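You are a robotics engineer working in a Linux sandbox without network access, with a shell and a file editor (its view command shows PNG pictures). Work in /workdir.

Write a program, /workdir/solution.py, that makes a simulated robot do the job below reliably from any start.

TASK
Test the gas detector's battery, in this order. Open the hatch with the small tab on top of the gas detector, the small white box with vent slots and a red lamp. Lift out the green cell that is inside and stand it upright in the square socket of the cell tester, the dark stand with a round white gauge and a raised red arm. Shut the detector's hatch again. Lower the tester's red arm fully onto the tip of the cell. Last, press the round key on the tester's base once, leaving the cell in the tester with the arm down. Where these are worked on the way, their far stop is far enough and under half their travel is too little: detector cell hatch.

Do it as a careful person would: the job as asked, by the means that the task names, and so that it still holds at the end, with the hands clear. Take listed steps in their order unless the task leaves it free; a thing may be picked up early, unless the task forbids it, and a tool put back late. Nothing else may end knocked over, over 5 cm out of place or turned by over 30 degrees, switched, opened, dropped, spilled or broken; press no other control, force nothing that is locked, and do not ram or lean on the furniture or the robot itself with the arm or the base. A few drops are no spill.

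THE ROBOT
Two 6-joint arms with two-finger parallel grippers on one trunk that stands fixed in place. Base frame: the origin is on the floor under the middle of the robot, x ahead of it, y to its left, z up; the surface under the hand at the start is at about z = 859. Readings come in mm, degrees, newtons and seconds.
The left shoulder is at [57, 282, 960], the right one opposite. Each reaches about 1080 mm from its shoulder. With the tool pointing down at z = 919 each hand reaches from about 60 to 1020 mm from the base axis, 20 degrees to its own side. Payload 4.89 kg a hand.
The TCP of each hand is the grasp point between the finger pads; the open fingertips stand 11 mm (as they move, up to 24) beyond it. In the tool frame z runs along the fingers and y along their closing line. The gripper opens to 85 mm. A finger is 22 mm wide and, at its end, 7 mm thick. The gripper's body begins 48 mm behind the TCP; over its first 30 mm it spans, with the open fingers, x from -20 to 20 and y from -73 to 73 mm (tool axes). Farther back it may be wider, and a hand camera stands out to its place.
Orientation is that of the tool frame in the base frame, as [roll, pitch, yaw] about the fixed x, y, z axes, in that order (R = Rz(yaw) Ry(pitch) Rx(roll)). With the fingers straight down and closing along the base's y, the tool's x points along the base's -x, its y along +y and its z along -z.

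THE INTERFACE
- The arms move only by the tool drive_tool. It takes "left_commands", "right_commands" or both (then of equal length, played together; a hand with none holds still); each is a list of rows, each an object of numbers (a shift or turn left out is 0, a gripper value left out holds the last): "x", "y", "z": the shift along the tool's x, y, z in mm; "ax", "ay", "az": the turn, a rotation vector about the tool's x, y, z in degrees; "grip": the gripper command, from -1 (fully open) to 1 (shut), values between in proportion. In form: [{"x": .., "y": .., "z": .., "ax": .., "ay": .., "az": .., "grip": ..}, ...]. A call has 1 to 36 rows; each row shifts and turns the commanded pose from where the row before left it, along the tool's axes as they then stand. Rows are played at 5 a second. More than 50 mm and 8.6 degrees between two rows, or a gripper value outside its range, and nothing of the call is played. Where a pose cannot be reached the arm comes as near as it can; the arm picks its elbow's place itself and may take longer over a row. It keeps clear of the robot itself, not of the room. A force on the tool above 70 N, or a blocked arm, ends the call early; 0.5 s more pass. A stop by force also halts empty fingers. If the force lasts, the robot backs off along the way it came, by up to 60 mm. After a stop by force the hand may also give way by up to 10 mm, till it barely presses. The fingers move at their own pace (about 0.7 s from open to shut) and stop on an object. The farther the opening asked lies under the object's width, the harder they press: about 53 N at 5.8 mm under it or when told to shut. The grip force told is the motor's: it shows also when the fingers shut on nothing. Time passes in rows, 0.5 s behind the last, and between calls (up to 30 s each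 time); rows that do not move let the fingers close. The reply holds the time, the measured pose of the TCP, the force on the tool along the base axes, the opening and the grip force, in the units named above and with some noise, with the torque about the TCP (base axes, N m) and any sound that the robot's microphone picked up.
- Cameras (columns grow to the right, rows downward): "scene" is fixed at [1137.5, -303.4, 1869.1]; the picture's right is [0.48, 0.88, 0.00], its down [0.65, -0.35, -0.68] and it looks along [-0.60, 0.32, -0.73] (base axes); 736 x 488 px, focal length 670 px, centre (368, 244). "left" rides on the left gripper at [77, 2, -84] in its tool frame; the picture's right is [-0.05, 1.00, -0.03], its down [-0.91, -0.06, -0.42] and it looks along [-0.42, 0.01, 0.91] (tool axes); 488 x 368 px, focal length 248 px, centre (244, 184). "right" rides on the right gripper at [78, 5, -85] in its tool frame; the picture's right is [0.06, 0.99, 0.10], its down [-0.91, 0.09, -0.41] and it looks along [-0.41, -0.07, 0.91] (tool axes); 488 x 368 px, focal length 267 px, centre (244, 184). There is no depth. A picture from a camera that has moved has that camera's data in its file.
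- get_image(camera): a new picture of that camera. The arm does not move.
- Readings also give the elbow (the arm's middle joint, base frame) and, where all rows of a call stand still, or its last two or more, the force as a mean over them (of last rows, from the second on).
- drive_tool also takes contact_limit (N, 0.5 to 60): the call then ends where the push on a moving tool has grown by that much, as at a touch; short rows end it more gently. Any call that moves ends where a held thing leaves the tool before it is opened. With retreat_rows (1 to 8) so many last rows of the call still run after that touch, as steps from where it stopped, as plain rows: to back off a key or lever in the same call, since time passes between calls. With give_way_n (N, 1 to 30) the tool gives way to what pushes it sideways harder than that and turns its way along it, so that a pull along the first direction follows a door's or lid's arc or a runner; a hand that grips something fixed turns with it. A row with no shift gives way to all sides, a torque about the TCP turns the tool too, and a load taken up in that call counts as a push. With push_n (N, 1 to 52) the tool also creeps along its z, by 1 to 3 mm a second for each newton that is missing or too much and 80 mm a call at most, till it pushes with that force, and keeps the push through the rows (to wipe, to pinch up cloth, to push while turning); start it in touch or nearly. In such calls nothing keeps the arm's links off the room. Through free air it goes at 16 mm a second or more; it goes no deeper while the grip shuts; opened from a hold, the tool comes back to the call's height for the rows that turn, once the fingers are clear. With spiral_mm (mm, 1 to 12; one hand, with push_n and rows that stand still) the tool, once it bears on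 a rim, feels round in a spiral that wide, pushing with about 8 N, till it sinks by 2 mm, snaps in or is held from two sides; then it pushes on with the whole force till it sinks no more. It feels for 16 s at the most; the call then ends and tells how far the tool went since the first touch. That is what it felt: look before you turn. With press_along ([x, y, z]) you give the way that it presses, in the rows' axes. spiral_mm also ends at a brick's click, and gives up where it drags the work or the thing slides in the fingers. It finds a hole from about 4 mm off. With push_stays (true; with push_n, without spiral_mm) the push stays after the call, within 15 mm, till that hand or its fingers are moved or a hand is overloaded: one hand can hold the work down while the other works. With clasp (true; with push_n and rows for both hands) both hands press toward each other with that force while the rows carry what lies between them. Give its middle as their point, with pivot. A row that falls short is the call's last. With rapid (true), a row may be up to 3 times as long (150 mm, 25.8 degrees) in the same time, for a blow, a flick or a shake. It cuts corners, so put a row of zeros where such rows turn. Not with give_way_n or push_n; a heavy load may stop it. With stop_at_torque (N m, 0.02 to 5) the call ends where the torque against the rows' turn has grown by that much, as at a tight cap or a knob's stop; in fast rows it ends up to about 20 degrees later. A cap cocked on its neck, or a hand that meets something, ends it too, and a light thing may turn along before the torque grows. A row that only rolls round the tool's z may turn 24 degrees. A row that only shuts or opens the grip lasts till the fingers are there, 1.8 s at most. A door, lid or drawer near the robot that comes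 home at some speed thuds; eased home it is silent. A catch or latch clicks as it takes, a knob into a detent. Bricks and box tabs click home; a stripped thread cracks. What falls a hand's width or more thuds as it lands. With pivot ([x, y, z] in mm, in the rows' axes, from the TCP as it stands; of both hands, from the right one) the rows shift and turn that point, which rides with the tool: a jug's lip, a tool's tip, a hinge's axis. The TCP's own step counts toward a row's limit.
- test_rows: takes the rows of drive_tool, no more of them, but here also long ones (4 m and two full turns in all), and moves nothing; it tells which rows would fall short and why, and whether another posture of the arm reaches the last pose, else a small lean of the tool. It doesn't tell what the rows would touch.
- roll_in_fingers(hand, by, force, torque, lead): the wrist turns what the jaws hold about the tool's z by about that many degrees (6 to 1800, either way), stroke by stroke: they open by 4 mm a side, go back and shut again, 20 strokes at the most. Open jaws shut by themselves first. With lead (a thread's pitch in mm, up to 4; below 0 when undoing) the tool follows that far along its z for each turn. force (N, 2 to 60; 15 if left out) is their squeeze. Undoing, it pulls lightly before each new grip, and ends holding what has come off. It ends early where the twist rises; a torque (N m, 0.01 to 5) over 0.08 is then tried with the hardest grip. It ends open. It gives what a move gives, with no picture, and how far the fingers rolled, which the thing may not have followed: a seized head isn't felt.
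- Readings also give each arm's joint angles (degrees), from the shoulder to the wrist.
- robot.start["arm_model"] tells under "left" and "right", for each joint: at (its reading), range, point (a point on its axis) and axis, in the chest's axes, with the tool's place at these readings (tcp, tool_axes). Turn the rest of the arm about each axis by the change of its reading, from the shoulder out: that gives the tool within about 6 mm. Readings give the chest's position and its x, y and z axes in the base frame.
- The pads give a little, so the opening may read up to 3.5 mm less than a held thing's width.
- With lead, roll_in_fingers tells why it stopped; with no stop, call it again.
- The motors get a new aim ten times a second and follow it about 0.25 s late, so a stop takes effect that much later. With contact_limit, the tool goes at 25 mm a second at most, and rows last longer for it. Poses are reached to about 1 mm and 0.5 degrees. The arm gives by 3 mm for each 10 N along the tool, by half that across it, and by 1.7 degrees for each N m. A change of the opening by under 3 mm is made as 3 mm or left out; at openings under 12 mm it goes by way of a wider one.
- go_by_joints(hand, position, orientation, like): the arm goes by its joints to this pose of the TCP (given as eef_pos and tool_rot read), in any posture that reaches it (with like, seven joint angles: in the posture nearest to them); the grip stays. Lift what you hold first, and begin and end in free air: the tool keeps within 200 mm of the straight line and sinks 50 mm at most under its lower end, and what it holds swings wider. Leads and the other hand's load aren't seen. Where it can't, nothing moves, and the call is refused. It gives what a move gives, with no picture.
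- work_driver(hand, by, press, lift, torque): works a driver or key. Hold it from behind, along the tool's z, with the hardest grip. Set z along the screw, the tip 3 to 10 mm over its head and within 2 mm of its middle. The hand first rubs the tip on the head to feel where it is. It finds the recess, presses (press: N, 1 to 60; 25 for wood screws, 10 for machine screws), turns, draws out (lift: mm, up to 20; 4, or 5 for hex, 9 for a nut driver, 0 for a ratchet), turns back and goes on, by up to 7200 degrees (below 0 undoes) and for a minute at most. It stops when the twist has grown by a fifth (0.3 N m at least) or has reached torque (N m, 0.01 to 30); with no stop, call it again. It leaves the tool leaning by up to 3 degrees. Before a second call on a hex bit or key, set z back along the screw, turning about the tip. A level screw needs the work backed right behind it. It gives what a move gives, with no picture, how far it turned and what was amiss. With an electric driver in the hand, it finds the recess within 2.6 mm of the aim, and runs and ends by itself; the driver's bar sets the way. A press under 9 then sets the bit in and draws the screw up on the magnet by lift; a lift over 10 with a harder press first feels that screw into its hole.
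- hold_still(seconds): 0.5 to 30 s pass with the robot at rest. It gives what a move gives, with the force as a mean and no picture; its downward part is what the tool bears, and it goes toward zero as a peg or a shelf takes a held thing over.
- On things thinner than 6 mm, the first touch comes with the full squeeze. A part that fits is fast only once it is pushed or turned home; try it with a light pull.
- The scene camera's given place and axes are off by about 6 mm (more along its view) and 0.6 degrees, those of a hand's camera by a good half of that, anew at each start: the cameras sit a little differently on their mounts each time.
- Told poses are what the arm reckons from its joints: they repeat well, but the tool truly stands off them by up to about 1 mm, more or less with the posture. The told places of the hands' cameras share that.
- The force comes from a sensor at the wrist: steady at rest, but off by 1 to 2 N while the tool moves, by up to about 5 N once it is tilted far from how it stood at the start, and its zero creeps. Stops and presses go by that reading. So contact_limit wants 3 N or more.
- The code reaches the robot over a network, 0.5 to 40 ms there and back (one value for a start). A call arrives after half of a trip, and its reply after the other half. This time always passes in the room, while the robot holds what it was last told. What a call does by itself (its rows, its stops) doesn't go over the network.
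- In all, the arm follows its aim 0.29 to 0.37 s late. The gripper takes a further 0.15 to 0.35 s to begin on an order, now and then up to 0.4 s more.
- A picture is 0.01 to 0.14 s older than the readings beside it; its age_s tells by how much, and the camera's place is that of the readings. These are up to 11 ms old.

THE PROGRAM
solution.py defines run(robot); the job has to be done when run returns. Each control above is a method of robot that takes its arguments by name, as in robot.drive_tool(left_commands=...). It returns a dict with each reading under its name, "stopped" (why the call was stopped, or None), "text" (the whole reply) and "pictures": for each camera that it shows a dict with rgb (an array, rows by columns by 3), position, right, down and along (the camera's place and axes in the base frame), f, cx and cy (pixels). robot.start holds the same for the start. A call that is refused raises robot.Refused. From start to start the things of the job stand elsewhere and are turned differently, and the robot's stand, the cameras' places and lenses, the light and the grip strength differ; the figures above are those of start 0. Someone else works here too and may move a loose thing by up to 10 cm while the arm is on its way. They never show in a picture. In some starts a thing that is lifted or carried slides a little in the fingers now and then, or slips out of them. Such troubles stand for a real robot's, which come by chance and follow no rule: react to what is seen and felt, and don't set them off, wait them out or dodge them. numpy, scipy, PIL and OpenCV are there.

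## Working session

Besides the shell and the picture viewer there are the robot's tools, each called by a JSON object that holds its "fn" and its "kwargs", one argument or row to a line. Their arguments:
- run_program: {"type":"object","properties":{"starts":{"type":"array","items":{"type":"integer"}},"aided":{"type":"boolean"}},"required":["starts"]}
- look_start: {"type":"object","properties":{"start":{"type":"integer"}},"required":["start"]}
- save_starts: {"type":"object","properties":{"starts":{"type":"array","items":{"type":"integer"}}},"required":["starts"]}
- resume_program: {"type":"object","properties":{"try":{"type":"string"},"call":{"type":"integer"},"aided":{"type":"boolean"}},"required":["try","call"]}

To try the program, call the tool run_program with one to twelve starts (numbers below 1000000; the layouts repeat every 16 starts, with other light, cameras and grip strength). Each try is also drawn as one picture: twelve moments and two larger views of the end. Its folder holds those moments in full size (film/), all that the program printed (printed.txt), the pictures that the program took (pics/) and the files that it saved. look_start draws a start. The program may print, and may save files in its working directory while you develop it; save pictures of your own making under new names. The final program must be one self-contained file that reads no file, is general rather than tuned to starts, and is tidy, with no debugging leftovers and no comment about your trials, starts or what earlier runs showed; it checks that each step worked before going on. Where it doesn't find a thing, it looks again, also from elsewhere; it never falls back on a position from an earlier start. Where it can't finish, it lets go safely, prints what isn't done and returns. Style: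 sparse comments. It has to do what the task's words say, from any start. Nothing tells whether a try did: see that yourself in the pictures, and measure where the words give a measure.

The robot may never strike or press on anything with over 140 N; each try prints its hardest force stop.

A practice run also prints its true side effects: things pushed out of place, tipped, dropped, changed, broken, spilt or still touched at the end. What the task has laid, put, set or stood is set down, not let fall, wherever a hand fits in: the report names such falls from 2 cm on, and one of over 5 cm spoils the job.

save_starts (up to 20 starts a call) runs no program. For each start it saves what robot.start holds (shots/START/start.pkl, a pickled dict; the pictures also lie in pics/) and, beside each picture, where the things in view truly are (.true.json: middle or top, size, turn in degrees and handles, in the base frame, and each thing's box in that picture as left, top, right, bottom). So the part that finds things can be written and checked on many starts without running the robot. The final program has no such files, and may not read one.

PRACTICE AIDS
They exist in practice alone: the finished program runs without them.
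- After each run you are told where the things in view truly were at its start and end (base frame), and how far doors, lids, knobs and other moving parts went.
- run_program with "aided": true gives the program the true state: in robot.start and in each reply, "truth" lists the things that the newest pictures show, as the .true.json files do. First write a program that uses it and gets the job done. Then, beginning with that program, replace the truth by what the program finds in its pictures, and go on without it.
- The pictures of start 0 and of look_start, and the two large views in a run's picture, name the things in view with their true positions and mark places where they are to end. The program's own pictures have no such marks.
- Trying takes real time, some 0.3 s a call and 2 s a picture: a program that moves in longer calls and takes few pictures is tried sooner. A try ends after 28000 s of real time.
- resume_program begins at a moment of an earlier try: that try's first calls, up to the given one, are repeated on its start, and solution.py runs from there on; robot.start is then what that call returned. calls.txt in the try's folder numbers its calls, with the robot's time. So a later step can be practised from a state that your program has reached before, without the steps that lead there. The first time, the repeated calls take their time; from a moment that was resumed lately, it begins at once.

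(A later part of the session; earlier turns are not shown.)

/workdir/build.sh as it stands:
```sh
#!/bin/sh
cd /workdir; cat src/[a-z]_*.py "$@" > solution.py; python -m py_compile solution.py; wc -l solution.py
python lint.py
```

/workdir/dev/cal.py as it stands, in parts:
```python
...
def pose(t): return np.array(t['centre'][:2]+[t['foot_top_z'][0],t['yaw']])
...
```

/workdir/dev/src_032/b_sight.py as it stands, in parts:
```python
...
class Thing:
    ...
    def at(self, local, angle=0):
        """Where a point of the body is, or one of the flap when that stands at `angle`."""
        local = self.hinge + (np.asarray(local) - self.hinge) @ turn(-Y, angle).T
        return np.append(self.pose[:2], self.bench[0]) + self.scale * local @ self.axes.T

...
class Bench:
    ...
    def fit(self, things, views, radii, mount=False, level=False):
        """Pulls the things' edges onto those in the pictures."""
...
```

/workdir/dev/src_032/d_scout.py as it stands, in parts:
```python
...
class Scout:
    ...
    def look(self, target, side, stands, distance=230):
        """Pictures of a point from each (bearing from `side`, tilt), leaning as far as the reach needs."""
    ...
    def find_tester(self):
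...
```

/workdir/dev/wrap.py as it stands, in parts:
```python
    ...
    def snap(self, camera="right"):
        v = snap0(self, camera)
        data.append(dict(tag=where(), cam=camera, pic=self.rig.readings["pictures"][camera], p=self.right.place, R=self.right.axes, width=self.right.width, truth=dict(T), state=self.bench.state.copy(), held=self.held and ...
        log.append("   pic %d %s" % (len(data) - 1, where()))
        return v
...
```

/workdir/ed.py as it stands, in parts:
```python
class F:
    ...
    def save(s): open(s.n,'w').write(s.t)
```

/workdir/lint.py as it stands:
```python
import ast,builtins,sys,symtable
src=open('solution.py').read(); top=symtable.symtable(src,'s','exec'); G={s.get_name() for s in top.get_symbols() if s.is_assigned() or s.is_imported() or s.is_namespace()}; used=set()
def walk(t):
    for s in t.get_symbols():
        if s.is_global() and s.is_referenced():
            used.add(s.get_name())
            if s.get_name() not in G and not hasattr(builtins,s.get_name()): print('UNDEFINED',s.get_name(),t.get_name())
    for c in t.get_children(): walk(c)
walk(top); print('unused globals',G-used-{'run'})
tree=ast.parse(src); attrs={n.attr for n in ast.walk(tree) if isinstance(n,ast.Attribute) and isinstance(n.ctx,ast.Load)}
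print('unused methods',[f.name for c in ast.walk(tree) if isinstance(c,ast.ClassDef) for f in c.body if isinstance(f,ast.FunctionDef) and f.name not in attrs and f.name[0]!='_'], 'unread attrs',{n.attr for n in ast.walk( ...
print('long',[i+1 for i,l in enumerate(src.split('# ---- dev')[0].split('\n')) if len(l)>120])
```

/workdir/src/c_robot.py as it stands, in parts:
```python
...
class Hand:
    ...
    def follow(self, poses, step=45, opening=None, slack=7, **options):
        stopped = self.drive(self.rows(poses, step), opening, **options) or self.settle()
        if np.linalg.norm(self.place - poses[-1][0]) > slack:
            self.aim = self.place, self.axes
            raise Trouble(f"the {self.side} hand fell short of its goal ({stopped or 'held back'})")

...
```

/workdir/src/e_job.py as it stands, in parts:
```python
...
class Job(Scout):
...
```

{"fn": "run_program", "kwargs": {
  "starts": [5008,7217,31250,44003,58004,61109,83206,99991,140008,222233,333338,444443]
}}

```text
start 5008: the program ran to its end; ended at 249 s after 204 calls; force stops 0; side effects: none; picture: runs/036_start5008/film.png
truly, at the start (base frame, mm): detector cell hatch middle [482.0, 86.0, 938.0], turned to -0.0 degrees (shut 0.0, open 130.0); tester bay top [588.0, -61.0, 874.0], turned -54.0 degrees; tester contact arm middle [562.0, -25.0, 953.0], turned to 116.3 degrees (shut 0.0, open 120.0); cell test key middle [620.0, -103.0, 877.0], slid to -0.0 (shut 0.0, open 3.0); detector test key middle [436.0, 130.0, 951.0], slid to -0.0 (shut 0.0, open 3.0); cell tester middle [622.0, -61.0, 909.0], turned -54.0 degrees; gas detector middle [453.0, 114.0, 903.0], turned -44.0 degrees; cleaned stamp middle [568.0, 147.0, 895.0], turned -51.0 degrees;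 ink pad middle [577.0, 282.0, 865.0], turned -44.0 degrees; changeover card middle [662.0, 80.0, 859.0], turned -43.0 degrees
truly, at the end (base frame, mm): detector cell hatch middle [484.0, 84.0, 938.0], turned to -0.0 degrees (shut 0.0, open 130.0); rechargeable cell middle [588.0, -61.0, 900.0], turned 49.0 degrees; tester bay top [588.0, -61.0, 874.0], turned -54.0 degrees; tester contact arm middle [585.0, -55.0, 929.0], turned to -0.0 degrees (shut 0.0, open 120.0); cell test key middle [619.0, -103.0, 877.0], slid to -0.0 (shut 0.0, open 3.0); detector test key middle [438.0, 129.0, 951.0], slid to -0.0 (shut 0.0, open 3.0); cell tester middle [622.0, -61.0, 909.0], turned -54.0 degrees; gas detector middle [454.0, 113.0, 903.0], turned -44.0 degrees; ink pad middle [577.0, 282.0, 865.0], turned -44.0 degrees; cleaned stamp middle [568.0, 147.0, 895.0], turned -51.0 degrees; changeover card middle [662.0, 80.0, 859.0], turned -43.0 degrees
truly, parts that move: detector cell hatch turns from 0 (shut) to 130 (open) degrees: -0 at the start, -0 to 130 on the way, -0 at the end; tester contact arm turns from 0 (shut) to 120 (open) degrees: 116.3 at the start, -0 to 116.3 on the way, -0 at the end; cell test key slides from 0 (shut) to 3 (open) mm: -0 at the start, -0 to 3.2 on the way, -0 at the end; detector test key slides from 0 (shut) to 3 (open) mm: -0 at the start, -0 to -0 on the way, -0 at the end; charger contact bar turns from 0 (shut) to 110 (open) degrees: -0 at the start, -0 to -0 on the way, -0 at the end
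The cell has been tested.

start 7217: the program ran to its end; ended at 259 s after 203 calls; force stops 0; side effects: none; picture: runs/036_start7217/film.png
truly, at the start (base frame, mm): detector cell hatch middle [471.0, 124.0, 957.0], turned to -0.0 degrees (shut 0.0, open 130.0); tester bay top [486.0, -28.0, 895.0], turned -108.0 degrees; tester contact arm middle [499.0, 15.0, 971.0], turned to 120.0 degrees (shut 0.0, open 120.0); cell test key middle [470.0, -77.0, 898.0], slid to -0.0 (shut 0.0, open 3.0); cell tester middle [505.0, -55.0, 929.0], turned -108.0 degrees; detector test key middle [452.0, 184.0, 971.0], slid to -0.0 (shut 0.0, open 3.0); door key card middle [595.0, -391.0, 881.0], turned -91.0 degrees; changeover card middle [614.0, 17.0, 880.0], turned -85.0 degrees; gas detector middle [459.0, 163.0, 923.0], turned -72.0 degrees; door key card middle [662.0, -391.0, 881.0], turned -87.0 degrees; door key card middle [734.0, -391.0, 881.0], turned -89.0 degrees; charger contact bar middle [912.0, -131.0, 952.0], turned to -0.0 degrees (shut 0.0, open 110.0); cleaned stamp middle [589.0, 124.0, 915.0], turned -93.0 degrees; wrapped lavender soap middle [663.0, -497.0, 905.0], turned -87.0 degrees; wrapped lavender soap middle [597.0, -498.0, 889.0], turned -88.0 degrees; cell charger middle [916.0, -131.0, 901.0], turned -88.0 degrees
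truly, at the end (base frame, mm): detector cell hatch middle [472.0, 122.0, 957.0], turned to -0.0 degrees (shut 0.0, open 130.0); rechargeable cell middle [485.0, -28.0, 921.0], turned 4.0 degrees; tester bay top [485.0, -28.0, 895.0], turned -108.0 degrees; tester contact arm middle [487.0, -22.0, 949.0], turned to -0.0 degrees (shut 0.0, open 120.0); cell test key middle [469.0, -77.0, 898.0], slid to -0.0 (shut 0.0, open 3.0); cell tester middle [504.0, -55.0, 929.0], turned -108.0 degrees; detector test key middle [452.0, 182.0, 971.0], slid to -0.0 (shut 0.0, open 3.0); changeover card middle [614.0, 17.0, 880.0], turned -85.0 degrees; gas detector middle [459.0, 161.0, 923.0], turned -72.0 degrees; cleaned stamp middle [589.0, 124.0, 915.0], turned -93.0 degrees; ink pad middle [684.0, 215.0, 886.0], turned -86.0 degrees; door key card middle [595.0, -391.0, 881.0], turned -91.0 degrees
truly, parts that move: detector cell hatch turns from 0 (shut) to 130 (open) degrees: -0 at the start, -0 to 130 on the way, -0 at the end; tester contact arm turns from 0 (shut) to 120 (open) degrees: 120 at the start, -0 to 120 on the way, -0 at the end; cell test key slides from 0 (shut) to 3 (open) mm: -0 at the start, -0 to 3.1 on the way, -0 at the end; detector test key slides from 0 (shut) to 3 (open) mm: -0 at the start, -0 to -0 on the way, -0 at the end; charger contact bar turns from 0 (shut) to 110 (open) degrees: -0 at the start, -0 to -0 on the way, -0 at the end
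The cell has been tested.

start 31250: the program ran to its end; ended at 145 s after 44 calls; force stops 0; side effects: none; picture: runs/036_start31250/film.png
truly, at the start (base frame, mm): detector cell hatch middle [434.0, 82.0, 911.0], turned to -0.0 degrees (shut 0.0, open 130.0); tester bay top [438.0, -97.0, 853.0], turned -73.0 degrees; tester contact arm middle [426.0, -57.0, 924.0], turned to 120.0 degrees (shut 0.0, open 120.0); cell test key middle [452.0, -143.0, 856.0], slid to -0.0 (shut 0.0, open 3.0); ink pad middle [644.0, 146.0, 845.0], turned -87.0 degrees; detector test key middle [450.0, 137.0, 923.0], slid to -0.0 (shut 0.0, open 3.0); cell tester middle [467.0, -107.0, 884.0], turned -73.0 degrees; cleaned stamp middle [553.0, 63.0, 872.0], turned -94.0 degrees; door key card middle [554.0, -413.0, 840.0], turned -91.0 degrees; gas detector middle [444.0, 117.0, 879.0], turned -106.0 degrees; door key card middle [616.0, -414.0, 840.0], turned -88.0 degrees; wrapped lavender soap middle [554.0, -512.0, 847.0], turned -89.0 degrees; door key card middle [685.0, -415.0, 840.0], turned -89.0 degrees; changeover card middle [575.0, -36.0, 840.0], turned -86.0 degrees; wrapped lavender soap middle [616.0, -512.0, 847.0], turned -88.0 degrees; guest shower gel bottle middle [553.0, -571.0, 880.0], turned -90.0 degrees
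truly, at the end (base frame, mm): cell test key middle [452.0, -143.0, 856.0], slid to -0.0 (shut 0.0, open 3.0); door key card middle [616.0, -414.0, 840.0], turned -88.0 degrees; door key card middle [554.0, -413.0, 840.0], turned -91.0 degrees; door key card middle [685.0, -415.0, 840.0], turned -89.0 degrees; guest shower gel bottle middle [606.0, -571.0, 880.0], turned -88.0 degrees; wrapped lavender soap middle [616.0, -512.0, 847.0], turned -88.0 degrees; guest shower gel bottle middle [553.0, -571.0, 880.0], turned -90.0 degrees; wrapped lavender soap middle [554.0, -512.0, 847.0], turned -89.0 degrees; card write key middle [823.0, -420.0, 876.0], slid to -0.0 (shut 0.0, open 3.0); guest shampoo bottle middle [605.0, -614.0, 880.0], turned -93.0 degrees; guest shampoo bottle middle [554.0, -617.0, 880.0], turned -85.0 degrees; dental kit box middle [677.0, -569.0, 849.0], turned -91.0 degrees; key card coder middle [865.0, -366.0, 856.0], turned -89.0 degrees; flat number dial middle [899.0, -415.0, 881.0], turned to 60.0 degrees (shut 0.0, open 180.0); cell tester middle [467.0, -107.0, 884.0], turned -73.0 degrees; charger contact bar middle [858.0, -176.0, 906.0], turned to -0.0 degrees (shut 0.0, open 110.0)
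truly, parts that move: detector cell hatch turns from 0 (shut) to 130 (open) degrees: -0 at the start, -0 to -0 on the way, -0 at the end; tester contact arm turns from 0 (shut) to 120 (open) degrees: 120 at the start, 120 to 120 on the way, 120 at the end; cell test key slides from 0 (shut) to 3 (open) mm: -0 at the start, -0 to -0 on the way, -0 at the end; detector test key slides from 0 (shut) to 3 (open) mm: -0 at the start, -0 to -0 on the way, -0 at the end; charger contact bar turns from 0 (shut) to 110 (open) degrees: -0 at the start, -0 to -0 on the way, -0 at the end; shampoo drawer slides from 0 (shut) to 379 (open) mm: 0 at the start, 0 to 0 on the way, 0 at the end; card write key slides from 0 (shut) to 3 (open) mm: -0 at the start, -0 to -0 on the way, -0 at the end; flat number dial turns from 0 (shut) to 180 (open) degrees: 60 at the start, 60 to 60 on the way, 60 at the end
Stopped, as the gas detector was not found. Not done: finding the things, opening the hatch, standing the cell in the tester, shutting the hatch, lowering the red arm, pressing the key.

start 44003: the program ran to its end; ended at 248 s after 197 calls; force stops 0; side effects: none; picture: runs/036_start44003/film.png
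truly, at the start (base frame, mm): detector cell hatch middle [438.0, -17.0, 911.0], turned to -0.0 degrees (shut 0.0, open 130.0); tester bay top [430.0, -179.0, 847.0], turned -78.0 degrees; tester contact arm middle [421.0, -136.0, 926.0], turned to 116.5 degrees (shut 0.0, open 120.0); cell test key middle [441.0, -230.0, 851.0], slid to -0.0 (shut 0.0, open 3.0); detector test key middle [439.0, 47.0, 924.0], slid to -0.0 (shut 0.0, open 3.0); gas detector middle [439.0, 24.0, 876.0], turned -90.0 degrees; charger contact bar middle [864.0, -318.0, 906.0], turned to -0.0 degrees (shut 0.0, open 110.0); cleaned stamp middle [562.0, -27.0, 868.0], turned -99.0 degrees; door key card middle [582.0, -554.0, 833.0], turned -93.0 degrees; cell tester middle [461.0, -193.0, 882.0], turned -78.0 degrees; door key card middle [655.0, -561.0, 833.0], turned -95.0 degrees; door key card middle [514.0, -547.0, 833.0], turned -97.0 degrees; card write key middle [801.0, -580.0, 873.0], slid to -0.0 (shut 0.0, open 3.0); cell charger middle [867.0, -318.0, 853.0], turned -94.0 degrees; changeover card middle [576.0, -137.0, 833.0], turned -91.0 degrees; key card coder middle [852.0, -526.0, 851.0], turned -94.0 degrees
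truly, at the end (base frame, mm): detector cell hatch middle [438.0, -19.0, 911.0], turned to -0.0 degrees (shut 0.0, open 130.0); rechargeable cell middle [430.0, -178.0, 874.0], turned 25.0 degrees; tester bay top [430.0, -179.0, 847.0], turned -78.0 degrees; tester contact arm middle [429.0, -173.0, 903.0], turned to -0.0 degrees (shut 0.0, open 120.0); cell test key middle [441.0, -230.0, 851.0], slid to -0.0 (shut 0.0, open 3.0); cell tester middle [461.0, -193.0, 882.0], turned -78.0 degrees; detector test key middle [439.0, 44.0, 924.0], slid to -0.0 (shut 0.0, open 3.0); changeover card middle [576.0, -137.0, 833.0], turned -91.0 degrees; gas detector middle [438.0, 22.0, 876.0], turned -91.0 degrees; cleaned stamp middle [562.0, -27.0, 868.0], turned -99.0 degrees; door key card middle [514.0, -547.0, 833.0], turned -97.0 degrees; ink pad middle [668.0, 55.0, 838.0], turned -92.0 degrees; door key card middle [582.0, -554.0, 833.0], turned -93.0 degrees
truly, parts that move: detector cell hatch turns from 0 (shut) to 130 (open) degrees: -0 at the start, -0 to 130 on the way, -0 at the end; tester contact arm turns from 0 (shut) to 120 (open) degrees: 116.5 at the start, 0 to 116.5 on the way, -0 at the end; cell test key slides from 0 (shut) to 3 (open) mm: -0 at the start, -0 to 3.1 on the way, -0 at the end; detector test key slides from 0 (shut) to 3 (open) mm: -0 at the start, -0 to -0 on the way, -0 at the end; charger contact bar turns from 0 (shut) to 110 (open) degrees: -0 at the start, -0 to -0 on the way, -0 at the end; card write key slides from 0 (shut) to 3 (open) mm: -0 at the start, -0 to -0 on the way, -0 at the end
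The cell has been tested.

start 58004: the program ran to its end; ended at 235 s after 197 calls; force stops 0; side effects: none; picture: runs/036_start58004/film.png
truly, at the start (base frame, mm): detector cell hatch middle [427.0, 141.0, 978.0], turned to -0.0 degrees (shut 0.0, open 130.0); rechargeable cell middle [429.0, 151.0, 957.0], turned 80.0 degrees; tester bay top [446.0, -27.0, 914.0], turned -70.0 degrees; tester contact arm middle [430.0, 16.0, 992.0], turned to 120.0 degrees (shut 0.0, open 120.0); cell test key middle [464.0, -76.0, 918.0], slid to -0.0 (shut 0.0, open 3.0); cell tester middle [478.0, -37.0, 949.0], turned -70.0 degrees; detector test key middle [438.0, 204.0, 991.0], slid to -0.0 (shut 0.0, open 3.0); gas detector middle [434.0, 181.0, 943.0], turned -100.0 degrees; ink pad middle [644.0, 242.0, 906.0], turned -85.0 degrees; changeover card middle [582.0, 40.0, 900.0], turned -84.0 degrees; cleaned stamp middle [554.0, 148.0, 935.0], turned -92.0 degrees; door key card middle [574.0, -374.0, 900.0], turned -89.0 degrees; door key card middle [642.0, -372.0, 900.0], turned -85.0 degrees; door key card middle [712.0, -370.0, 900.0], turned -87.0 degrees; charger contact bar middle [879.0, -102.0, 973.0], turned to -0.0 degrees (shut 0.0, open 110.0); wrapped lavender soap middle [581.0, -482.0, 909.0], turned -87.0 degrees
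truly, at the end (base frame, mm): detector cell hatch middle [427.0, 138.0, 978.0], turned to -0.0 degrees (shut 0.0, open 130.0); rechargeable cell middle [446.0, -28.0, 941.0], turned 44.0 degrees; tester bay top [446.0, -27.0, 914.0], turned -70.0 degrees; tester contact arm middle [444.0, -21.0, 970.0], turned to -0.0 degrees (shut 0.0, open 120.0); cell test key middle [464.0, -76.0, 918.0], slid to -0.0 (shut 0.0, open 3.0); cell tester middle [478.0, -37.0, 949.0], turned -70.0 degrees; detector test key middle [438.0, 201.0, 991.0], slid to -0.0 (shut 0.0, open 3.0); changeover card middle [582.0, 40.0, 900.0], turned -84.0 degrees; gas detector middle [434.0, 179.0, 943.0], turned -100.0 degrees; cleaned stamp middle [554.0, 148.0, 935.0], turned -92.0 degrees; ink pad middle [644.0, 242.0, 906.0], turned -85.0 degrees; door key card middle [574.0, -374.0, 900.0], turned -89.0 degrees
truly, parts that move: detector cell hatch turns from 0 (shut) to 130 (open) degrees: -0 at the start, -0 to 130 on the way, -0 at the end; tester contact arm turns from 0 (shut) to 120 (open) degrees: 120 at the start, -0 to 120 on the way, -0 at the end; cell test key slides from 0 (shut) to 3 (open) mm: -0 at the start, -0 to 3.1 on the way, -0 at the end; detector test key slides from 0 (shut) to 3 (open) mm: -0 at the start, -0 to -0 on the way, -0 at the end; charger contact bar turns from 0 (shut) to 110 (open) degrees: -0 at the start, -0 to -0 on the way, -0 at the end
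The cell has been tested.

start 61109: the program ran to its end; ended at 245 s after 204 calls; force stops 0; side effects: none; picture: runs/036_start61109/film.png
truly, at the start (base frame, mm): detector cell hatch middle [454.0, 77.0, 905.0], turned to -0.0 degrees (shut 0.0, open 130.0); tester bay top [458.0, -69.0, 847.0], turned -84.0 degrees; tester contact arm middle [453.0, -27.0, 919.0], turned to 120.0 degrees (shut 0.0, open 120.0); cell test key middle [463.0, -117.0, 850.0], slid to -0.0 (shut 0.0, open 3.0); detector test key middle [457.0, 135.0, 918.0], slid to -0.0 (shut 0.0, open 3.0); gas detector middle [456.0, 114.0, 874.0], turned -94.0 degrees; cleaned stamp middle [553.0, 78.0, 866.0], turned -92.0 degrees; cell tester middle [484.0, -85.0, 879.0], turned -84.0 degrees; ink pad middle [639.0, 165.0, 839.0], turned -85.0 degrees; door key card middle [569.0, -406.0, 834.0], turned -89.0 degrees; door key card middle [632.0, -404.0, 834.0], turned -86.0 degrees; changeover card middle [578.0, -22.0, 833.0], turned -84.0 degrees; wrapped lavender soap middle [574.0, -505.0, 841.0], turned -87.0 degrees; door key card middle [699.0, -403.0, 834.0], turned -88.0 degrees; wrapped lavender soap middle [634.0, -503.0, 841.0], turned -86.0 degrees; guest shower gel bottle middle [575.0, -565.0, 874.0], turned -88.0 degrees
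truly, at the end (base frame, mm): detector cell hatch middle [454.0, 74.0, 905.0], turned to -0.0 degrees (shut 0.0, open 130.0); rechargeable cell middle [458.0, -70.0, 871.0], turned 18.0 degrees; tester bay top [457.0, -69.0, 847.0], turned -84.0 degrees; tester contact arm middle [456.0, -63.0, 898.0], turned to -0.0 degrees (shut 0.0, open 120.0); cell test key middle [462.0, -118.0, 850.0], slid to -0.0 (shut 0.0, open 3.0); cell tester middle [484.0, -85.0, 879.0], turned -84.0 degrees; detector test key middle [457.0, 133.0, 918.0], slid to -0.0 (shut 0.0, open 3.0); gas detector middle [456.0, 112.0, 874.0], turned -93.0 degrees; changeover card middle [578.0, -22.0, 833.0], turned -84.0 degrees; cleaned stamp middle [553.0, 78.0, 866.0], turned -92.0 degrees; ink pad middle [639.0, 165.0, 839.0], turned -85.0 degrees; door key card middle [569.0, -406.0, 834.0], turned -89.0 degrees; door key card middle [632.0, -404.0, 834.0], turned -86.0 degrees
truly, parts that move: detector cell hatch turns from 0 (shut) to 130 (open) degrees: -0 at the start, -0 to 130 on the way, -0 at the end; tester contact arm turns from 0 (shut) to 120 (open) degrees: 120 at the start, -0 to 120 on the way, -0 at the end; cell test key slides from 0 (shut) to 3 (open) mm: -0 at the start, -0 to 2.9 on the way, -0 at the end; detector test key slides from 0 (shut) to 3 (open) mm: -0 at the start, -0 to -0 on the way, -0 at the end; charger contact bar turns from 0 (shut) to 110 (open) degrees: -0 at the start, -0 to -0 on the way, -0 at the end
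The cell has been tested.

start 83206: the program ran to its end; ended at 302 s after 232 calls; force stops 0; side effects: none; picture: runs/036_start83206/film.png
truly, at the start (base frame, mm): detector cell hatch middle [613.0, 94.0, 933.0], turned to -0.0 degrees (shut 0.0, open 130.0); tester bay top [623.0, -63.0, 870.0], turned -92.0 degrees; tester contact arm middle [624.0, -18.0, 947.0], turned to 120.0 degrees (shut 0.0, open 120.0); cell test key middle [621.0, -114.0, 874.0], slid to -0.0 (shut 0.0, open 3.0); detector test key middle [633.0, 153.0, 946.0], slid to -0.0 (shut 0.0, open 3.0); cell tester middle [648.0, -83.0, 905.0], turned -92.0 degrees; gas detector middle [626.0, 131.0, 899.0], turned -109.0 degrees; door key card middle [717.0, -442.0, 857.0], turned -95.0 degrees; cleaned stamp middle [749.0, 71.0, 891.0], turned -98.0 degrees; door key card middle [783.0, -447.0, 857.0], turned -91.0 degrees; changeover card middle [766.0, -38.0, 856.0], turned -90.0 degrees; wrapped lavender soap middle [712.0, -548.0, 879.0], turned -93.0 degrees; door key card middle [851.0, -452.0, 857.0], turned -93.0 degrees
truly, at the end (base frame, mm): detector cell hatch middle [612.0, 91.0, 933.0], turned to -0.0 degrees (shut 0.0, open 130.0); rechargeable cell middle [622.0, -63.0, 896.0], turned 10.0 degrees; tester bay top [623.0, -63.0, 870.0], turned -92.0 degrees; tester contact arm middle [623.0, -56.0, 925.0], turned to -0.0 degrees (shut 0.0, open 120.0); cell test key middle [621.0, -114.0, 874.0], slid to -0.0 (shut 0.0, open 3.0); cell tester middle [648.0, -83.0, 905.0], turned -92.0 degrees; detector test key middle [632.0, 151.0, 946.0], slid to -0.0 (shut 0.0, open 3.0); gas detector middle [625.0, 129.0, 899.0], turned -109.0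 degrees; changeover card middle [766.0, -38.0, 856.0], turned -90.0 degrees; cleaned stamp middle [749.0, 71.0, 891.0], turned -98.0 degrees; ink pad middle [847.0, 155.0, 862.0], turned -91.0 degrees
truly, parts that move: detector cell hatch turns from 0 (shut) to 130 (open) degrees: -0 at the start, -0 to 130 on the way, -0 at the end; tester contact arm turns from 0 (shut) to 120 (open) degrees: 120 at the start, -0 to 120 on the way, -0 at the end; cell test key slides from 0 (shut) to 3 (open) mm: -0 at the start, -0 to 3.1 on the way, -0 at the end; detector test key slides from 0 (shut) to 3 (open) mm: -0 at the start, -0 to -0 on the way, -0 at the end; charger contact bar turns from 0 (shut) to 110 (open) degrees: -0 at the start, -0 to -0 on the way, -0 at the end; flat number dial turns from 0 (shut) to 180 (open) degrees: 60 at the start, 60 to 60 on the way, 60 at the end
The cell has been tested.

start 99991: the program ran to its end; ended at 298 s after 252 calls; force stops 0; side effects: none; picture: runs/036_start99991/film.png
truly, at the start (base frame, mm): detector cell hatch middle [779.0, 101.0, 1051.0], turned to -0.0 degrees (shut 0.0, open 130.0); tester bay top [756.0, -61.0, 988.0], turned -100.0 degrees; tester contact arm middle [764.0, -17.0, 1065.0], turned to 120.0 degrees (shut 0.0, open 120.0); cell test key middle [747.0, -113.0, 992.0], slid to -0.0 (shut 0.0, open 3.0)
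truly, at the end (base frame, mm): detector cell hatch middle [778.0, 93.0, 1051.0], turned to -0.0 degrees (shut 0.0, open 130.0); rechargeable cell middle [755.0, -61.0, 1014.0], turned 2.0 degrees; tester bay top [755.0, -61.0, 988.0], turned -100.0 degrees; tester contact arm middle [756.0, -54.0, 1043.0], turned to -0.0 degrees (shut 0.0, open 120.0); cell test key middle [746.0, -112.0, 992.0], slid to -0.0 (shut 0.0, open 3.0); cell tester middle [778.0, -85.0, 1023.0], turned -100.0 degrees; detector test key middle [786.0, 156.0, 1065.0], slid to -0.0 (shut 0.0, open 3.0); gas detector middle [783.0, 133.0, 1017.0], turned -97.0 degrees; cleaned stamp middle [890.0, 75.0, 1009.0], turned -99.0 degrees; changeover card middle [904.0, -35.0, 974.0], turned -91.0 degrees; ink pad middle [994.0, 157.0, 979.0], turned -92.0 degrees; shampoo drawer middle [802.0, -13.0, 802.0], slid to 0.0 (shut 0.0, open 399.0)
truly, parts that move: detector cell hatch turns from 0 (shut) to 130 (open) degrees: -0 at the start, -0 to 130 on the way, -0 at the end; tester contact arm turns from 0 (shut) to 120 (open) degrees: 120 at the start, -0 to 120 on the way, -0 at the end; cell test key slides from 0 (shut) to 3 (open) mm: -0 at the start, -0 to 3.1 on the way, -0 at the end; detector test key slides from 0 (shut) to 3 (open) mm: -0 at the start, -0 to -0 on the way, -0 at the end; shampoo drawer slides from 0 (shut) to 399 (open) mm: 0 at the start, 0 to 0 on the way, 0 at the end; charger contact bar turns from 0 (shut) to 110 (open) degrees: -0 at the start, -0 to -0 on the way, -0 at the end; shower gel drawer slides from 0 (shut) to 399 (open) mm: 0 at the start, 0 to 0 on the way, 0 at the end
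The cell has been tested.

start 140008: the program ran to its end; ended at 256 s after 204 calls; force stops 0; side effects: none; picture: runs/036_start140008/film.png
truly, at the start (base frame, mm): detector cell hatch middle [394.0, 16.0, 829.0], turned to -0.0 degrees (shut 0.0, open 130.0); tester bay top [425.0, -124.0, 772.0], turned -97.0 degrees; tester contact arm middle [430.0, -86.0, 844.0], turned to 112.3 degrees (shut 0.0, open 120.0); cell test key middle [419.0, -171.0, 775.0], slid to -0.0 (shut 0.0, open 3.0); detector test key middle [398.0, 73.0, 841.0], slid to -0.0 (shut 0.0, open 3.0); cleaned stamp middle [505.0, 18.0, 790.0], turned -91.0 degrees; ink pad middle [587.0, 105.0, 763.0], turned -84.0 degrees; gas detector middle [396.0, 52.0, 798.0], turned -94.0 degrees; cell tester middle [447.0, -145.0, 803.0], turned -97.0 degrees; door key card middle [525.0, -459.0, 758.0], turned -89.0 degrees; door key card middle [586.0, -457.0, 758.0], turned -85.0 degrees; changeover card middle [530.0, -80.0, 758.0], turned -83.0 degrees; door key card middle [650.0, -455.0, 758.0], turned -87.0 degrees; wrapped lavender soap middle [531.0, -557.0, 766.0], turned 94.0 degrees; wrapped lavender soap middle [590.0, -555.0, 766.0], turned -85.0 degrees; charger contact bar middle [802.0, -209.0, 824.0], turned to -0.0 degrees (shut 0.0, open 110.0)
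truly, at the end (base frame, mm): detector cell hatch middle [395.0, 11.0, 829.0], turned to -0.0 degrees (shut 0.0, open 130.0); rechargeable cell middle [426.0, -125.0, 795.0], turned 5.0 degrees; tester bay top [425.0, -124.0, 772.0], turned -97.0 degrees; tester contact arm middle [426.0, -119.0, 822.0], turned to -0.0 degrees (shut 0.0, open 120.0); cell test key middle [419.0, -171.0, 775.0], slid to -0.0 (shut 0.0, open 3.0); cell tester middle [447.0, -145.0, 803.0], turned -97.0 degrees; detector test key middle [399.0, 69.0, 841.0], slid to -0.0 (shut 0.0, open 3.0); gas detector middle [398.0, 48.0, 798.0], turned -94.0 degrees; changeover card middle [530.0, -80.0, 758.0], turned -84.0 degrees; cleaned stamp middle [505.0, 18.0, 790.0], turned -91.0 degrees; shampoo drawer middle [437.0, -72.0, 622.0], slid to 0.0 (shut 0.0, open 356.0); ink pad middle [587.0, 105.0, 763.0], turned -84.0 degrees; door key card middle [525.0, -459.0, 758.0], turned -89.0 degrees; charger contact bar middle [802.0, -209.0, 824.0], turned to -0.0 degrees (shut 0.0, open 110.0); door key card middle [586.0, -457.0, 758.0], turned -85.0 degrees
truly, parts that move: detector cell hatch turns from 0 (shut) to 130 (open) degrees: -0 at the start, -0 to 130 on the way, -0 at the end; tester contact arm turns from 0 (shut) to 120 (open) degrees: 112.3 at the start, -0 to 112.3 on the way, -0 at the end; cell test key slides from 0 (shut) to 3 (open) mm: -0 at the start, -0 to 2.8 on the way, -0 at the end; detector test key slides from 0 (shut) to 3 (open) mm: -0 at the start, -0 to -0 on the way, -0 at the end; charger contact bar turns from 0 (shut) to 110 (open) degrees: -0 at the start, -0 to -0 on the way, -0 at the end; card write key slides from 0 (shut) to 3 (open) mm: -0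 at the start, -0 to -0 on the way, -0 at the end; shampoo drawer slides from 0 (shut) to 356 (open) mm: 0 at the start, 0 to 0 on the way, 0 at the end; soaps drawer slides from 0 (shut) to 356 (open) mm: 0 at the start, 0 to 0 on the way, 0 at the end
The cell has been tested.

start 222233: the program ran to its end; ended at 261 s after 210 calls; force stops 0; side effects: none; picture: runs/036_start222233/film.png
truly, at the start (base frame, mm): detector cell hatch middle [483.0, 42.0, 846.0], turned to -0.0 degrees (shut 0.0, open 130.0); tester bay top [494.0, -108.0, 789.0], turned -102.0 degrees; tester contact arm middle [502.0, -68.0, 859.0], turned to 120.0 degrees (shut 0.0, open 120.0); cell test key middle [484.0, -153.0, 793.0], slid to -0.0 (shut 0.0, open 3.0); detector test key middle [476.0, 98.0, 858.0], slid to -0.0 (shut 0.0, open 3.0); ink pad middle [682.0, 110.0, 782.0], turned -89.0 degrees; gas detector middle [478.0, 78.0, 816.0], turned -82.0 degrees; cleaned stamp middle [592.0, 31.0, 808.0], turned -96.0 degrees; door key card middle [578.0, -435.0, 777.0], turned -93.0 degrees; cell tester middle [513.0, -130.0, 821.0], turned -102.0 degrees; door key card middle [638.0, -438.0, 777.0], turned -89.0 degrees; wrapped lavender soap middle [575.0, -531.0, 784.0], turned -91.0 degrees; door key card middle [705.0, -440.0, 777.0], turned -91.0 degrees; wrapped lavender soap middle [635.0, -533.0, 784.0], turned -89.0 degrees; guest shower gel bottle middle [573.0, -589.0, 816.0], turned -92.0 degrees; guest shower gel bottle middle [624.0, -591.0, 816.0], turned -90.0 degrees
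truly, at the end (base frame, mm): detector cell hatch middle [484.0, 40.0, 846.0], turned to -0.0 degrees (shut 0.0, open 130.0); rechargeable cell middle [494.0, -107.0, 813.0], turned -17.0 degrees; tester bay top [493.0, -108.0, 789.0], turned -102.0 degrees; tester contact arm middle [494.0, -102.0, 839.0], turned to -0.0 degrees (shut 0.0, open 120.0); cell test key middle [483.0, -153.0, 793.0], slid to -0.0 (shut 0.0, open 3.0); cell tester middle [513.0, -130.0, 821.0], turned -102.0 degrees; detector test key middle [476.0, 96.0, 858.0], slid to -0.0 (shut 0.0, open 3.0); gas detector middle [479.0, 76.0, 816.0], turned -82.0 degrees; changeover card middle [611.0, -66.0, 777.0], turned -88.0 degrees; cleaned stamp middle [592.0, 31.0, 808.0], turned -96.0 degrees; ink pad middle [682.0, 110.0, 782.0], turned -89.0 degrees; door key card middle [578.0, -435.0, 777.0], turned -93.0 degrees; door key card middle [638.0, -438.0, 777.0], turned -89.0 degrees
truly, parts that move: detector cell hatch turns from 0 (shut) to 130 (open) degrees: -0 at the start, -0 to 130 on the way, -0 at the end; tester contact arm turns from 0 (shut) to 120 (open) degrees: 120 at the start, -0 to 120 on the way, -0 at the end; cell test key slides from 0 (shut) to 3 (open) mm: -0 at the start, -0 to 2.8 on the way, -0 at the end; detector test key slides from 0 (shut) to 3 (open) mm: -0 at the start, -0 to -0 on the way, -0 at the end; card write key slides from 0 (shut) to 3 (open) mm: -0 at the start, -0 to -0 on the way, -0 at the end; charger contact bar turns from 0 (shut) to 110 (open) degrees: -0 at the start, -0 to -0 on the way, -0 at the end; soaps drawer slides from 0 (shut) to 365 (open) mm: 0 at the start, 0 to 0 on the way, 0 at the end
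The cell has been tested.

start 333338: the program ran to its end; ended at 252 s after 204 calls; force stops 0; side effects: none; picture: runs/036_start333338/film.png
truly, at the start (base frame, mm): detector cell hatch middle [445.0, 78.0, 861.0], turned to -0.0 degrees (shut 0.0, open 130.0); tester bay top [489.0, -79.0, 804.0], turned -74.0 degrees; tester contact arm middle [478.0, -40.0, 874.0], turned to 120.0 degrees (shut 0.0, open 120.0); cell test key middle [502.0, -124.0, 807.0], slid to -0.0 (shut 0.0, open 3.0); detector test key middle [458.0, 134.0, 873.0], slid to -0.0 (shut 0.0, open 3.0); gas detector middle [453.0, 114.0, 830.0], turned -103.0 degrees; cell tester middle [517.0, -90.0, 835.0], turned -74.0 degrees; cleaned stamp middle [574.0, 73.0, 822.0], turned -88.0 degrees; ink pad middle [656.0, 164.0, 796.0], turned -81.0 degrees; door key card middle [623.0, -396.0, 791.0], turned -85.0 degrees; changeover card middle [606.0, -23.0, 791.0], turned -80.0 degrees; door key card middle [684.0, -390.0, 791.0], turned -82.0 degrees; wrapped lavender soap middle [633.0, -493.0, 798.0], turned 97.0 degrees; door key card middle [752.0, -384.0, 791.0], turned -84.0 degrees; wrapped lavender soap middle [694.0, -486.0, 798.0], turned -82.0 degrees
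truly, at the end (base frame, mm): detector cell hatch middle [444.0, 76.0, 861.0], turned to -0.0 degrees (shut 0.0, open 130.0); rechargeable cell middle [489.0, -79.0, 827.0], turned 40.0 degrees; tester bay top [489.0, -80.0, 804.0], turned -74.0 degrees; tester contact arm middle [488.0, -74.0, 854.0], turned to -0.0 degrees (shut 0.0, open 120.0); cell test key middle [502.0, -125.0, 807.0], slid to -0.0 (shut 0.0, open 3.0); cell tester middle [517.0, -90.0, 835.0], turned -74.0 degrees; changeover card middle [606.0, -23.0, 791.0], turned -80.0 degrees; detector test key middle [457.0, 132.0, 873.0], slid to -0.0 (shut 0.0, open 3.0); cleaned stamp middle [574.0, 73.0, 822.0], turned -88.0 degrees; gas detector middle [452.0, 112.0, 830.0], turned -103.0 degrees; ink pad middle [656.0, 164.0, 796.0], turned -81.0 degrees; door key card middle [623.0, -396.0, 791.0], turned -85.0 degrees; door key card middle [684.0, -390.0, 791.0], turned -82.0 degrees
truly, parts that move: detector cell hatch turns from 0 (shut) to 130 (open) degrees: -0 at the start, -0 to 130 on the way, -0 at the end; tester contact arm turns from 0 (shut) to 120 (open) degrees: 120 at the start, 0 to 120 on the way, -0 at the end; cell test key slides from 0 (shut) to 3 (open) mm: -0 at the start, -0 to 2.8 on the way, -0 at the end; detector test key slides from 0 (shut) to 3 (open) mm: -0 at the start, -0 to -0 on the way, -0 at the end; charger contact bar turns from 0 (shut) to 110 (open) degrees: -0 at the start, -0 to -0 on the way, -0 at the end
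The cell has been tested.

start 444443: the program ran to its end; ended at 251 s after 203 calls; force stops 0; side effects: none; picture: runs/036_start444443/film.png
truly, at the start (base frame, mm): detector cell hatch middle [458.0, 99.0, 968.0], turned to -0.0 degrees (shut 0.0, open 130.0); tester bay top [469.0, -72.0, 902.0], turned -95.0 degrees; tester contact arm middle [473.0, -26.0, 983.0], turned to 120.0 degrees (shut 0.0, open 120.0); cell test key middle [464.0, -126.0, 907.0], slid to -0.0 (shut 0.0, open 3.0); detector test key middle [466.0, 164.0, 982.0], slid to -0.0 (shut 0.0, open 3.0); gas detector middle [463.0, 140.0, 933.0], turned -97.0 degrees; cleaned stamp middle [582.0, 82.0, 924.0], turned -91.0 degrees; ink pad middle [677.0, 180.0, 894.0], turned -84.0 degrees; cell tester middle [495.0, -95.0, 939.0], turned -95.0 degrees; changeover card middle [611.0, -29.0, 888.0], turned -83.0 degrees
truly, at the end (base frame, mm): detector cell hatch middle [459.0, 94.0, 968.0], turned to -0.0 degrees (shut 0.0, open 130.0); rechargeable cell middle [469.0, -74.0, 930.0], turned 6.0 degrees; tester bay top [468.0, -74.0, 903.0], turned -95.0 degrees; tester contact arm middle [469.0, -67.0, 960.0], turned to -0.0 degrees (shut 0.0, open 120.0); cell test key middle [464.0, -127.0, 907.0], slid to -0.0 (shut 0.0, open 3.0); cell tester middle [494.0, -96.0, 939.0], turned -95.0 degrees; detector test key middle [467.0, 159.0, 982.0], slid to -0.0 (shut 0.0, open 3.0); changeover card middle [611.0, -29.0, 888.0], turned -83.0 degrees; gas detector middle [464.0, 136.0, 933.0], turned -97.0 degrees; cleaned stamp middle [582.0, 82.0, 924.0], turned -91.0 degrees; shampoo drawer middle [505.0, -20.0, 731.0], slid to 0.0 (shut 0.0, open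 409.0); ink pad middle [677.0, 180.0, 894.0], turned -84.0 degrees
truly, parts that move: detector cell hatch turns from 0 (shut) to 130 (open) degrees: -0 at the start, -0 to 130 on the way, -0 at the end; tester contact arm turns from 0 (shut) to 120 (open) degrees: 120 at the start, -0 to 120 on the way, -0 at the end; cell test key slides from 0 (shut) to 3 (open) mm: -0 at the start, -0 to 3.2 on the way, -0 at the end; detector test key slides from 0 (shut) to 3 (open) mm: -0 at the start, -0 to -0 on the way, -0 at the end; shampoo drawer slides from 0 (shut) to 409 (open) mm: 0 at the start, 0 to 0 on the way, 0 at the end; soaps drawer slides from 0 (shut) to 409 (open) mm: 0 at the start, 0 to 0 on the way, 0 at the end
The cell has been tested.
```

```bash
cd /workdir && cp solution.py dev/solution_036.py && cp -r src dev/src_036 && ls runs/036_start31250/pics/*.png | xargs -n1 basename | tr '\n' ' '; python - <<'E'
import glob
from PIL import Image
f=[x for x in sorted(glob.glob('/workdir/runs/036_start31250/pics/*right.png'))][2:10]
W=Image.new('RGB',(4*366,2*276))
for i,x in enumerate(f): W.paste(Image.open(x).resize((366,276)),(i%4*366,i//4*276))
W.save('/workdir/pics/a.png')
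E
./build.sh dev/wrap.py
```

```text
000_left.png 000_right.png 000_scene.png 001_right.png 002_left.png 003_scene.png 006_right.png 009_right.png 012_right.png 015_right.png 017_right.png 021_right.png 024_right.png 028_right.png 031_right.png 034_right.png 037_right.png 040_right.png 044_right.png 047_right.png 051_right.png 054_right.png 1160 solution.py
unused globals {'sys'}
unused methods [] unread attrs set()
long []
```

View /workdir/pics/a.png

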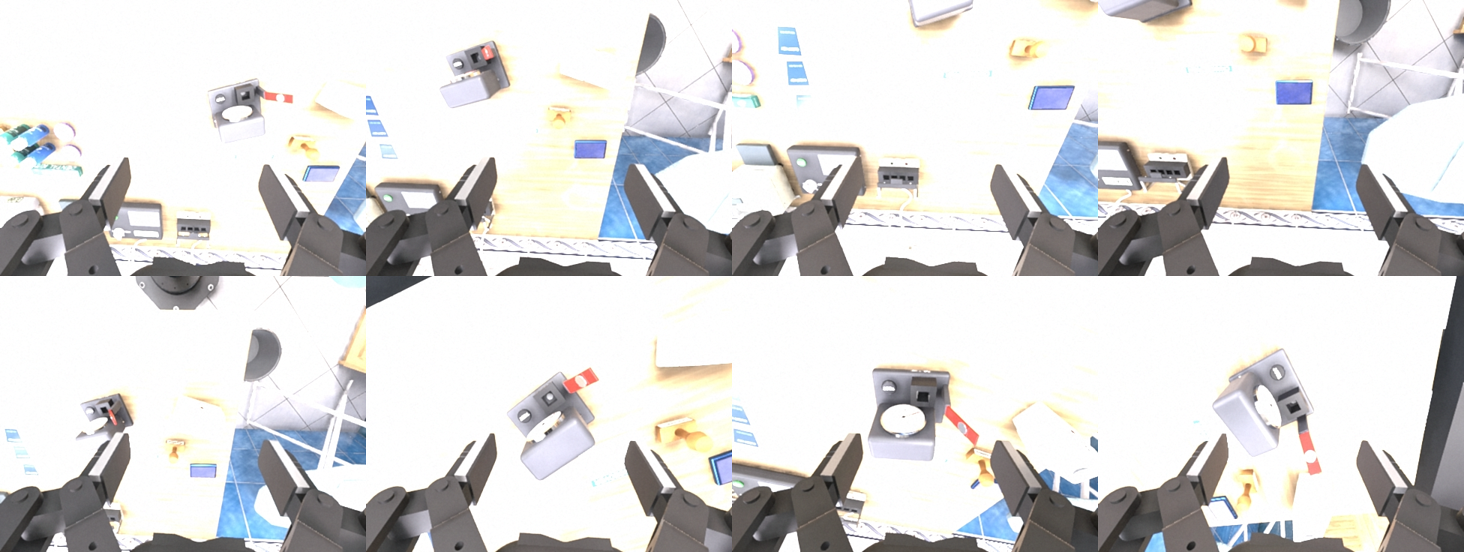

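```bash
cd /workdir && python - <<'E'
import glob,numpy as np
from PIL import Image
R={}
for d in glob.glob('runs/*_start*')+glob.glob('shots/*'):
    s=d.split('start')[-1].split('/')[-1]
    if s in R: continue
    v=[]
    for c in ('right','left','scene'):
        f=sorted(glob.glob(d+f'/pics/*{c}.png'))
        if f:
            a=np.asarray(Image.open(f[0]).convert('RGB'))[:230]; v.append(int(100*(a.min(-1)>245).mean()))
    if len(v)==3: R[s]=v
print(len(R)); print(sorted(((v,s) for s,v in R.items()),reverse=True)[:14]); print(sorted(((v[1],v[0],s) for s,v in R.items()),reverse=True)[:8]); print(R['83206'])
W=Image.new('RGB',(488*3,368))
for i,n in enumerate(['002_left','003_scene','031_right']): W.paste(Image.open(f'runs/036_start31250/pics/{n}.png').resize((488,368)),(488*i,0))
W.save('pics/a.png')
E
```

```text
103
[([86, 1, 0], '31250'), ([43, 0, 5], '48'), ([24, 0, 0], '16'), ([16, 4, 3], '1000'), ([12, 36, 0], '23'), ([11, 0, 0], '5008'), ([9, 0, 8], '4'), ([8, 3, 1], '24'), ([7, 3, 15], '131'), ([7, 3, 2], '107'), ([6, 0, 1], '22'), ([6, 0, 0], '83206'), ([5, 9, 0], '19'), ([5, 0, 0], '106')]
[(36, 12, '23'), (9, 5, '19'), (8, 0, '137'), (7, 4, '3'), (6, 0, '25'), (6, 0, '15'), (6, 0, '13'), (6, 0, '109')]
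[6, 0, 0]
```

View /workdir/pics/a.png

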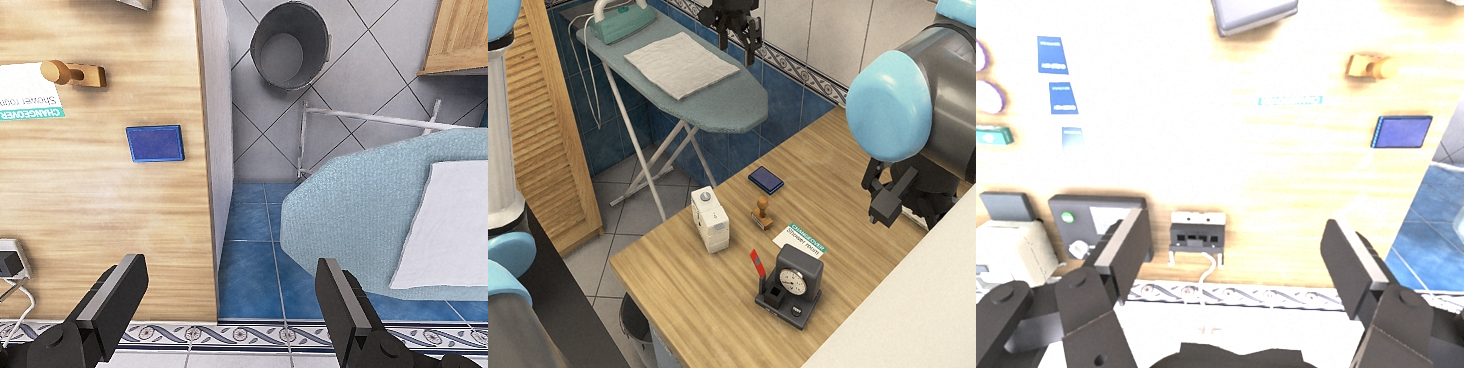

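```bash
cd /workdir && diff -rq src dev/src_036; cat dev/off.py; cat dv.py; cat > dev/seed.py <<'E'


def find_things(self):
    bench, tester, detector = self.bench, self.tester, self.detector
    near = self.find_tester()
    t = next(t for t in self.rig.robot.start["truth"] if t["name"] == "gas detector")
    detector.pose[:] = [*t["centre"][:2], t["yaw"], 0]
    close = self.look(detector.at((0, 0, 65)), self.front, ((0, 12), (45, -10), (90, 12)))
    self.clearest[detector] = bench.follow(detector, close)
    bench.fit([tester, detector], near + close, (5, 4, 3, 3, 2, 2, 1.5, 1.5), mount=True, level=True)
Job.find_things = find_things
_track = Job.track
def track(self, thing):
    try: return _track(self, thing)
    finally:
        if thing is self.detector: self.snap("left"); self.snap("scene")
Job.track = track
E
./build.sh dev/seed.py dev/wrap.py
```

```text
import pickle,glob,time,sys
sys.path.insert(0,'/workdir')
exec(open('/workdir/src/a_geom.py').read()+open('/workdir/src/b_sight.py').read())
from rect import sheet
np.set_printoptions(precision=1,suppress=True,linewidth=220)
LOC=pickle.load(open('/workdir/dev/G.pkl','rb'))[1]
def mkview(d,b):
    H=d.get('hands') or ({d['cam']:(d['p'],d['R'],d['width'])} if d['cam']!='scene' else {})
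    blind=[q for p,R,w in H.values() for q in moved(gripper(w),p,R)]
    return View(d['pic'],blind,d['R'],b.mount) if d['cam']=='right' else View(d['pic'],blind)
def truth(d,f=None,det=13,tes=10):
    T=d['truth']; t,g=T['cell tester'],T['gas detector']
    x=np.r_[np.zeros(6),t['foot_top_z'][0],t['size'][0]/112,t['centre'][:2],t['yaw'],T['tester contact arm']['now'],g['centre'][:2],g['yaw'],T['detector cell hatch']['now']]
    if f in LOC:
        l=LOC[f]; x[:6]=l[:6]; x[6]=l[9]; x[7]=l[8]/100
        if tes: x[8:11]=l[tes:tes+3]
        if det: x[12:15]=l[det:det+3]
    return x
def err(b,x):
    e=b.state-x; e[7]*=100; e[[10,14]]=(e[[10,14]]+180)%360-180; return e
def draw(v,parts,k=2,blind=False):
    im=cv2.resize(v.rgb,None,fx=k,fy=k,interpolation=cv2.INTER_CUBIC).clip(0,255).astype(np.uint8)
    for u in (v.project(v.edges(parts,2.5)[0])+.5)*k-.5: cv2.circle(im,tuple((u*8).astype(int)),7,(255,0,255),-1,cv2.LINE_AA,3)
    if blind:
        for u in (v.project(v.edges(v.blind,1.5)[0])+.5)*k-.5: cv2.circle(im,tuple((u*8).astype(int)),7,(0,255,0),-1,cv2.LINE_AA,3)
    return im
FILES=sorted(glob.glob('runs/020_*/data.pkl'))
import pickle,sys,cv2
from rect import sheet
out,cols,sc=sys.argv[1],int(sys.argv[2]),float(sys.argv[3]); ims=[]
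for a in sys.argv[4:]:
    r,idx=a.split(':'); D=pickle.load(open(f'runs/{r}/data.pkl','rb'))
    for i in idx.split(','):
        d=D[int(i)] if i.lstrip('-').isdigit() else [x for x in D if x['tag']==i][0]
        im=cv2.resize(d['pic']['rgb'],None,fx=sc,fy=sc,interpolation=cv2.INTER_CUBIC); cv2.putText(im,f"{r} {i} {d['tag']}",(3,12),0,.45,(255,0,255)); ims.append(im)
sheet(ims,cols,out)
1177 solution.py
unused globals {'sys'}
unused methods [] unread attrs set()
long []
```

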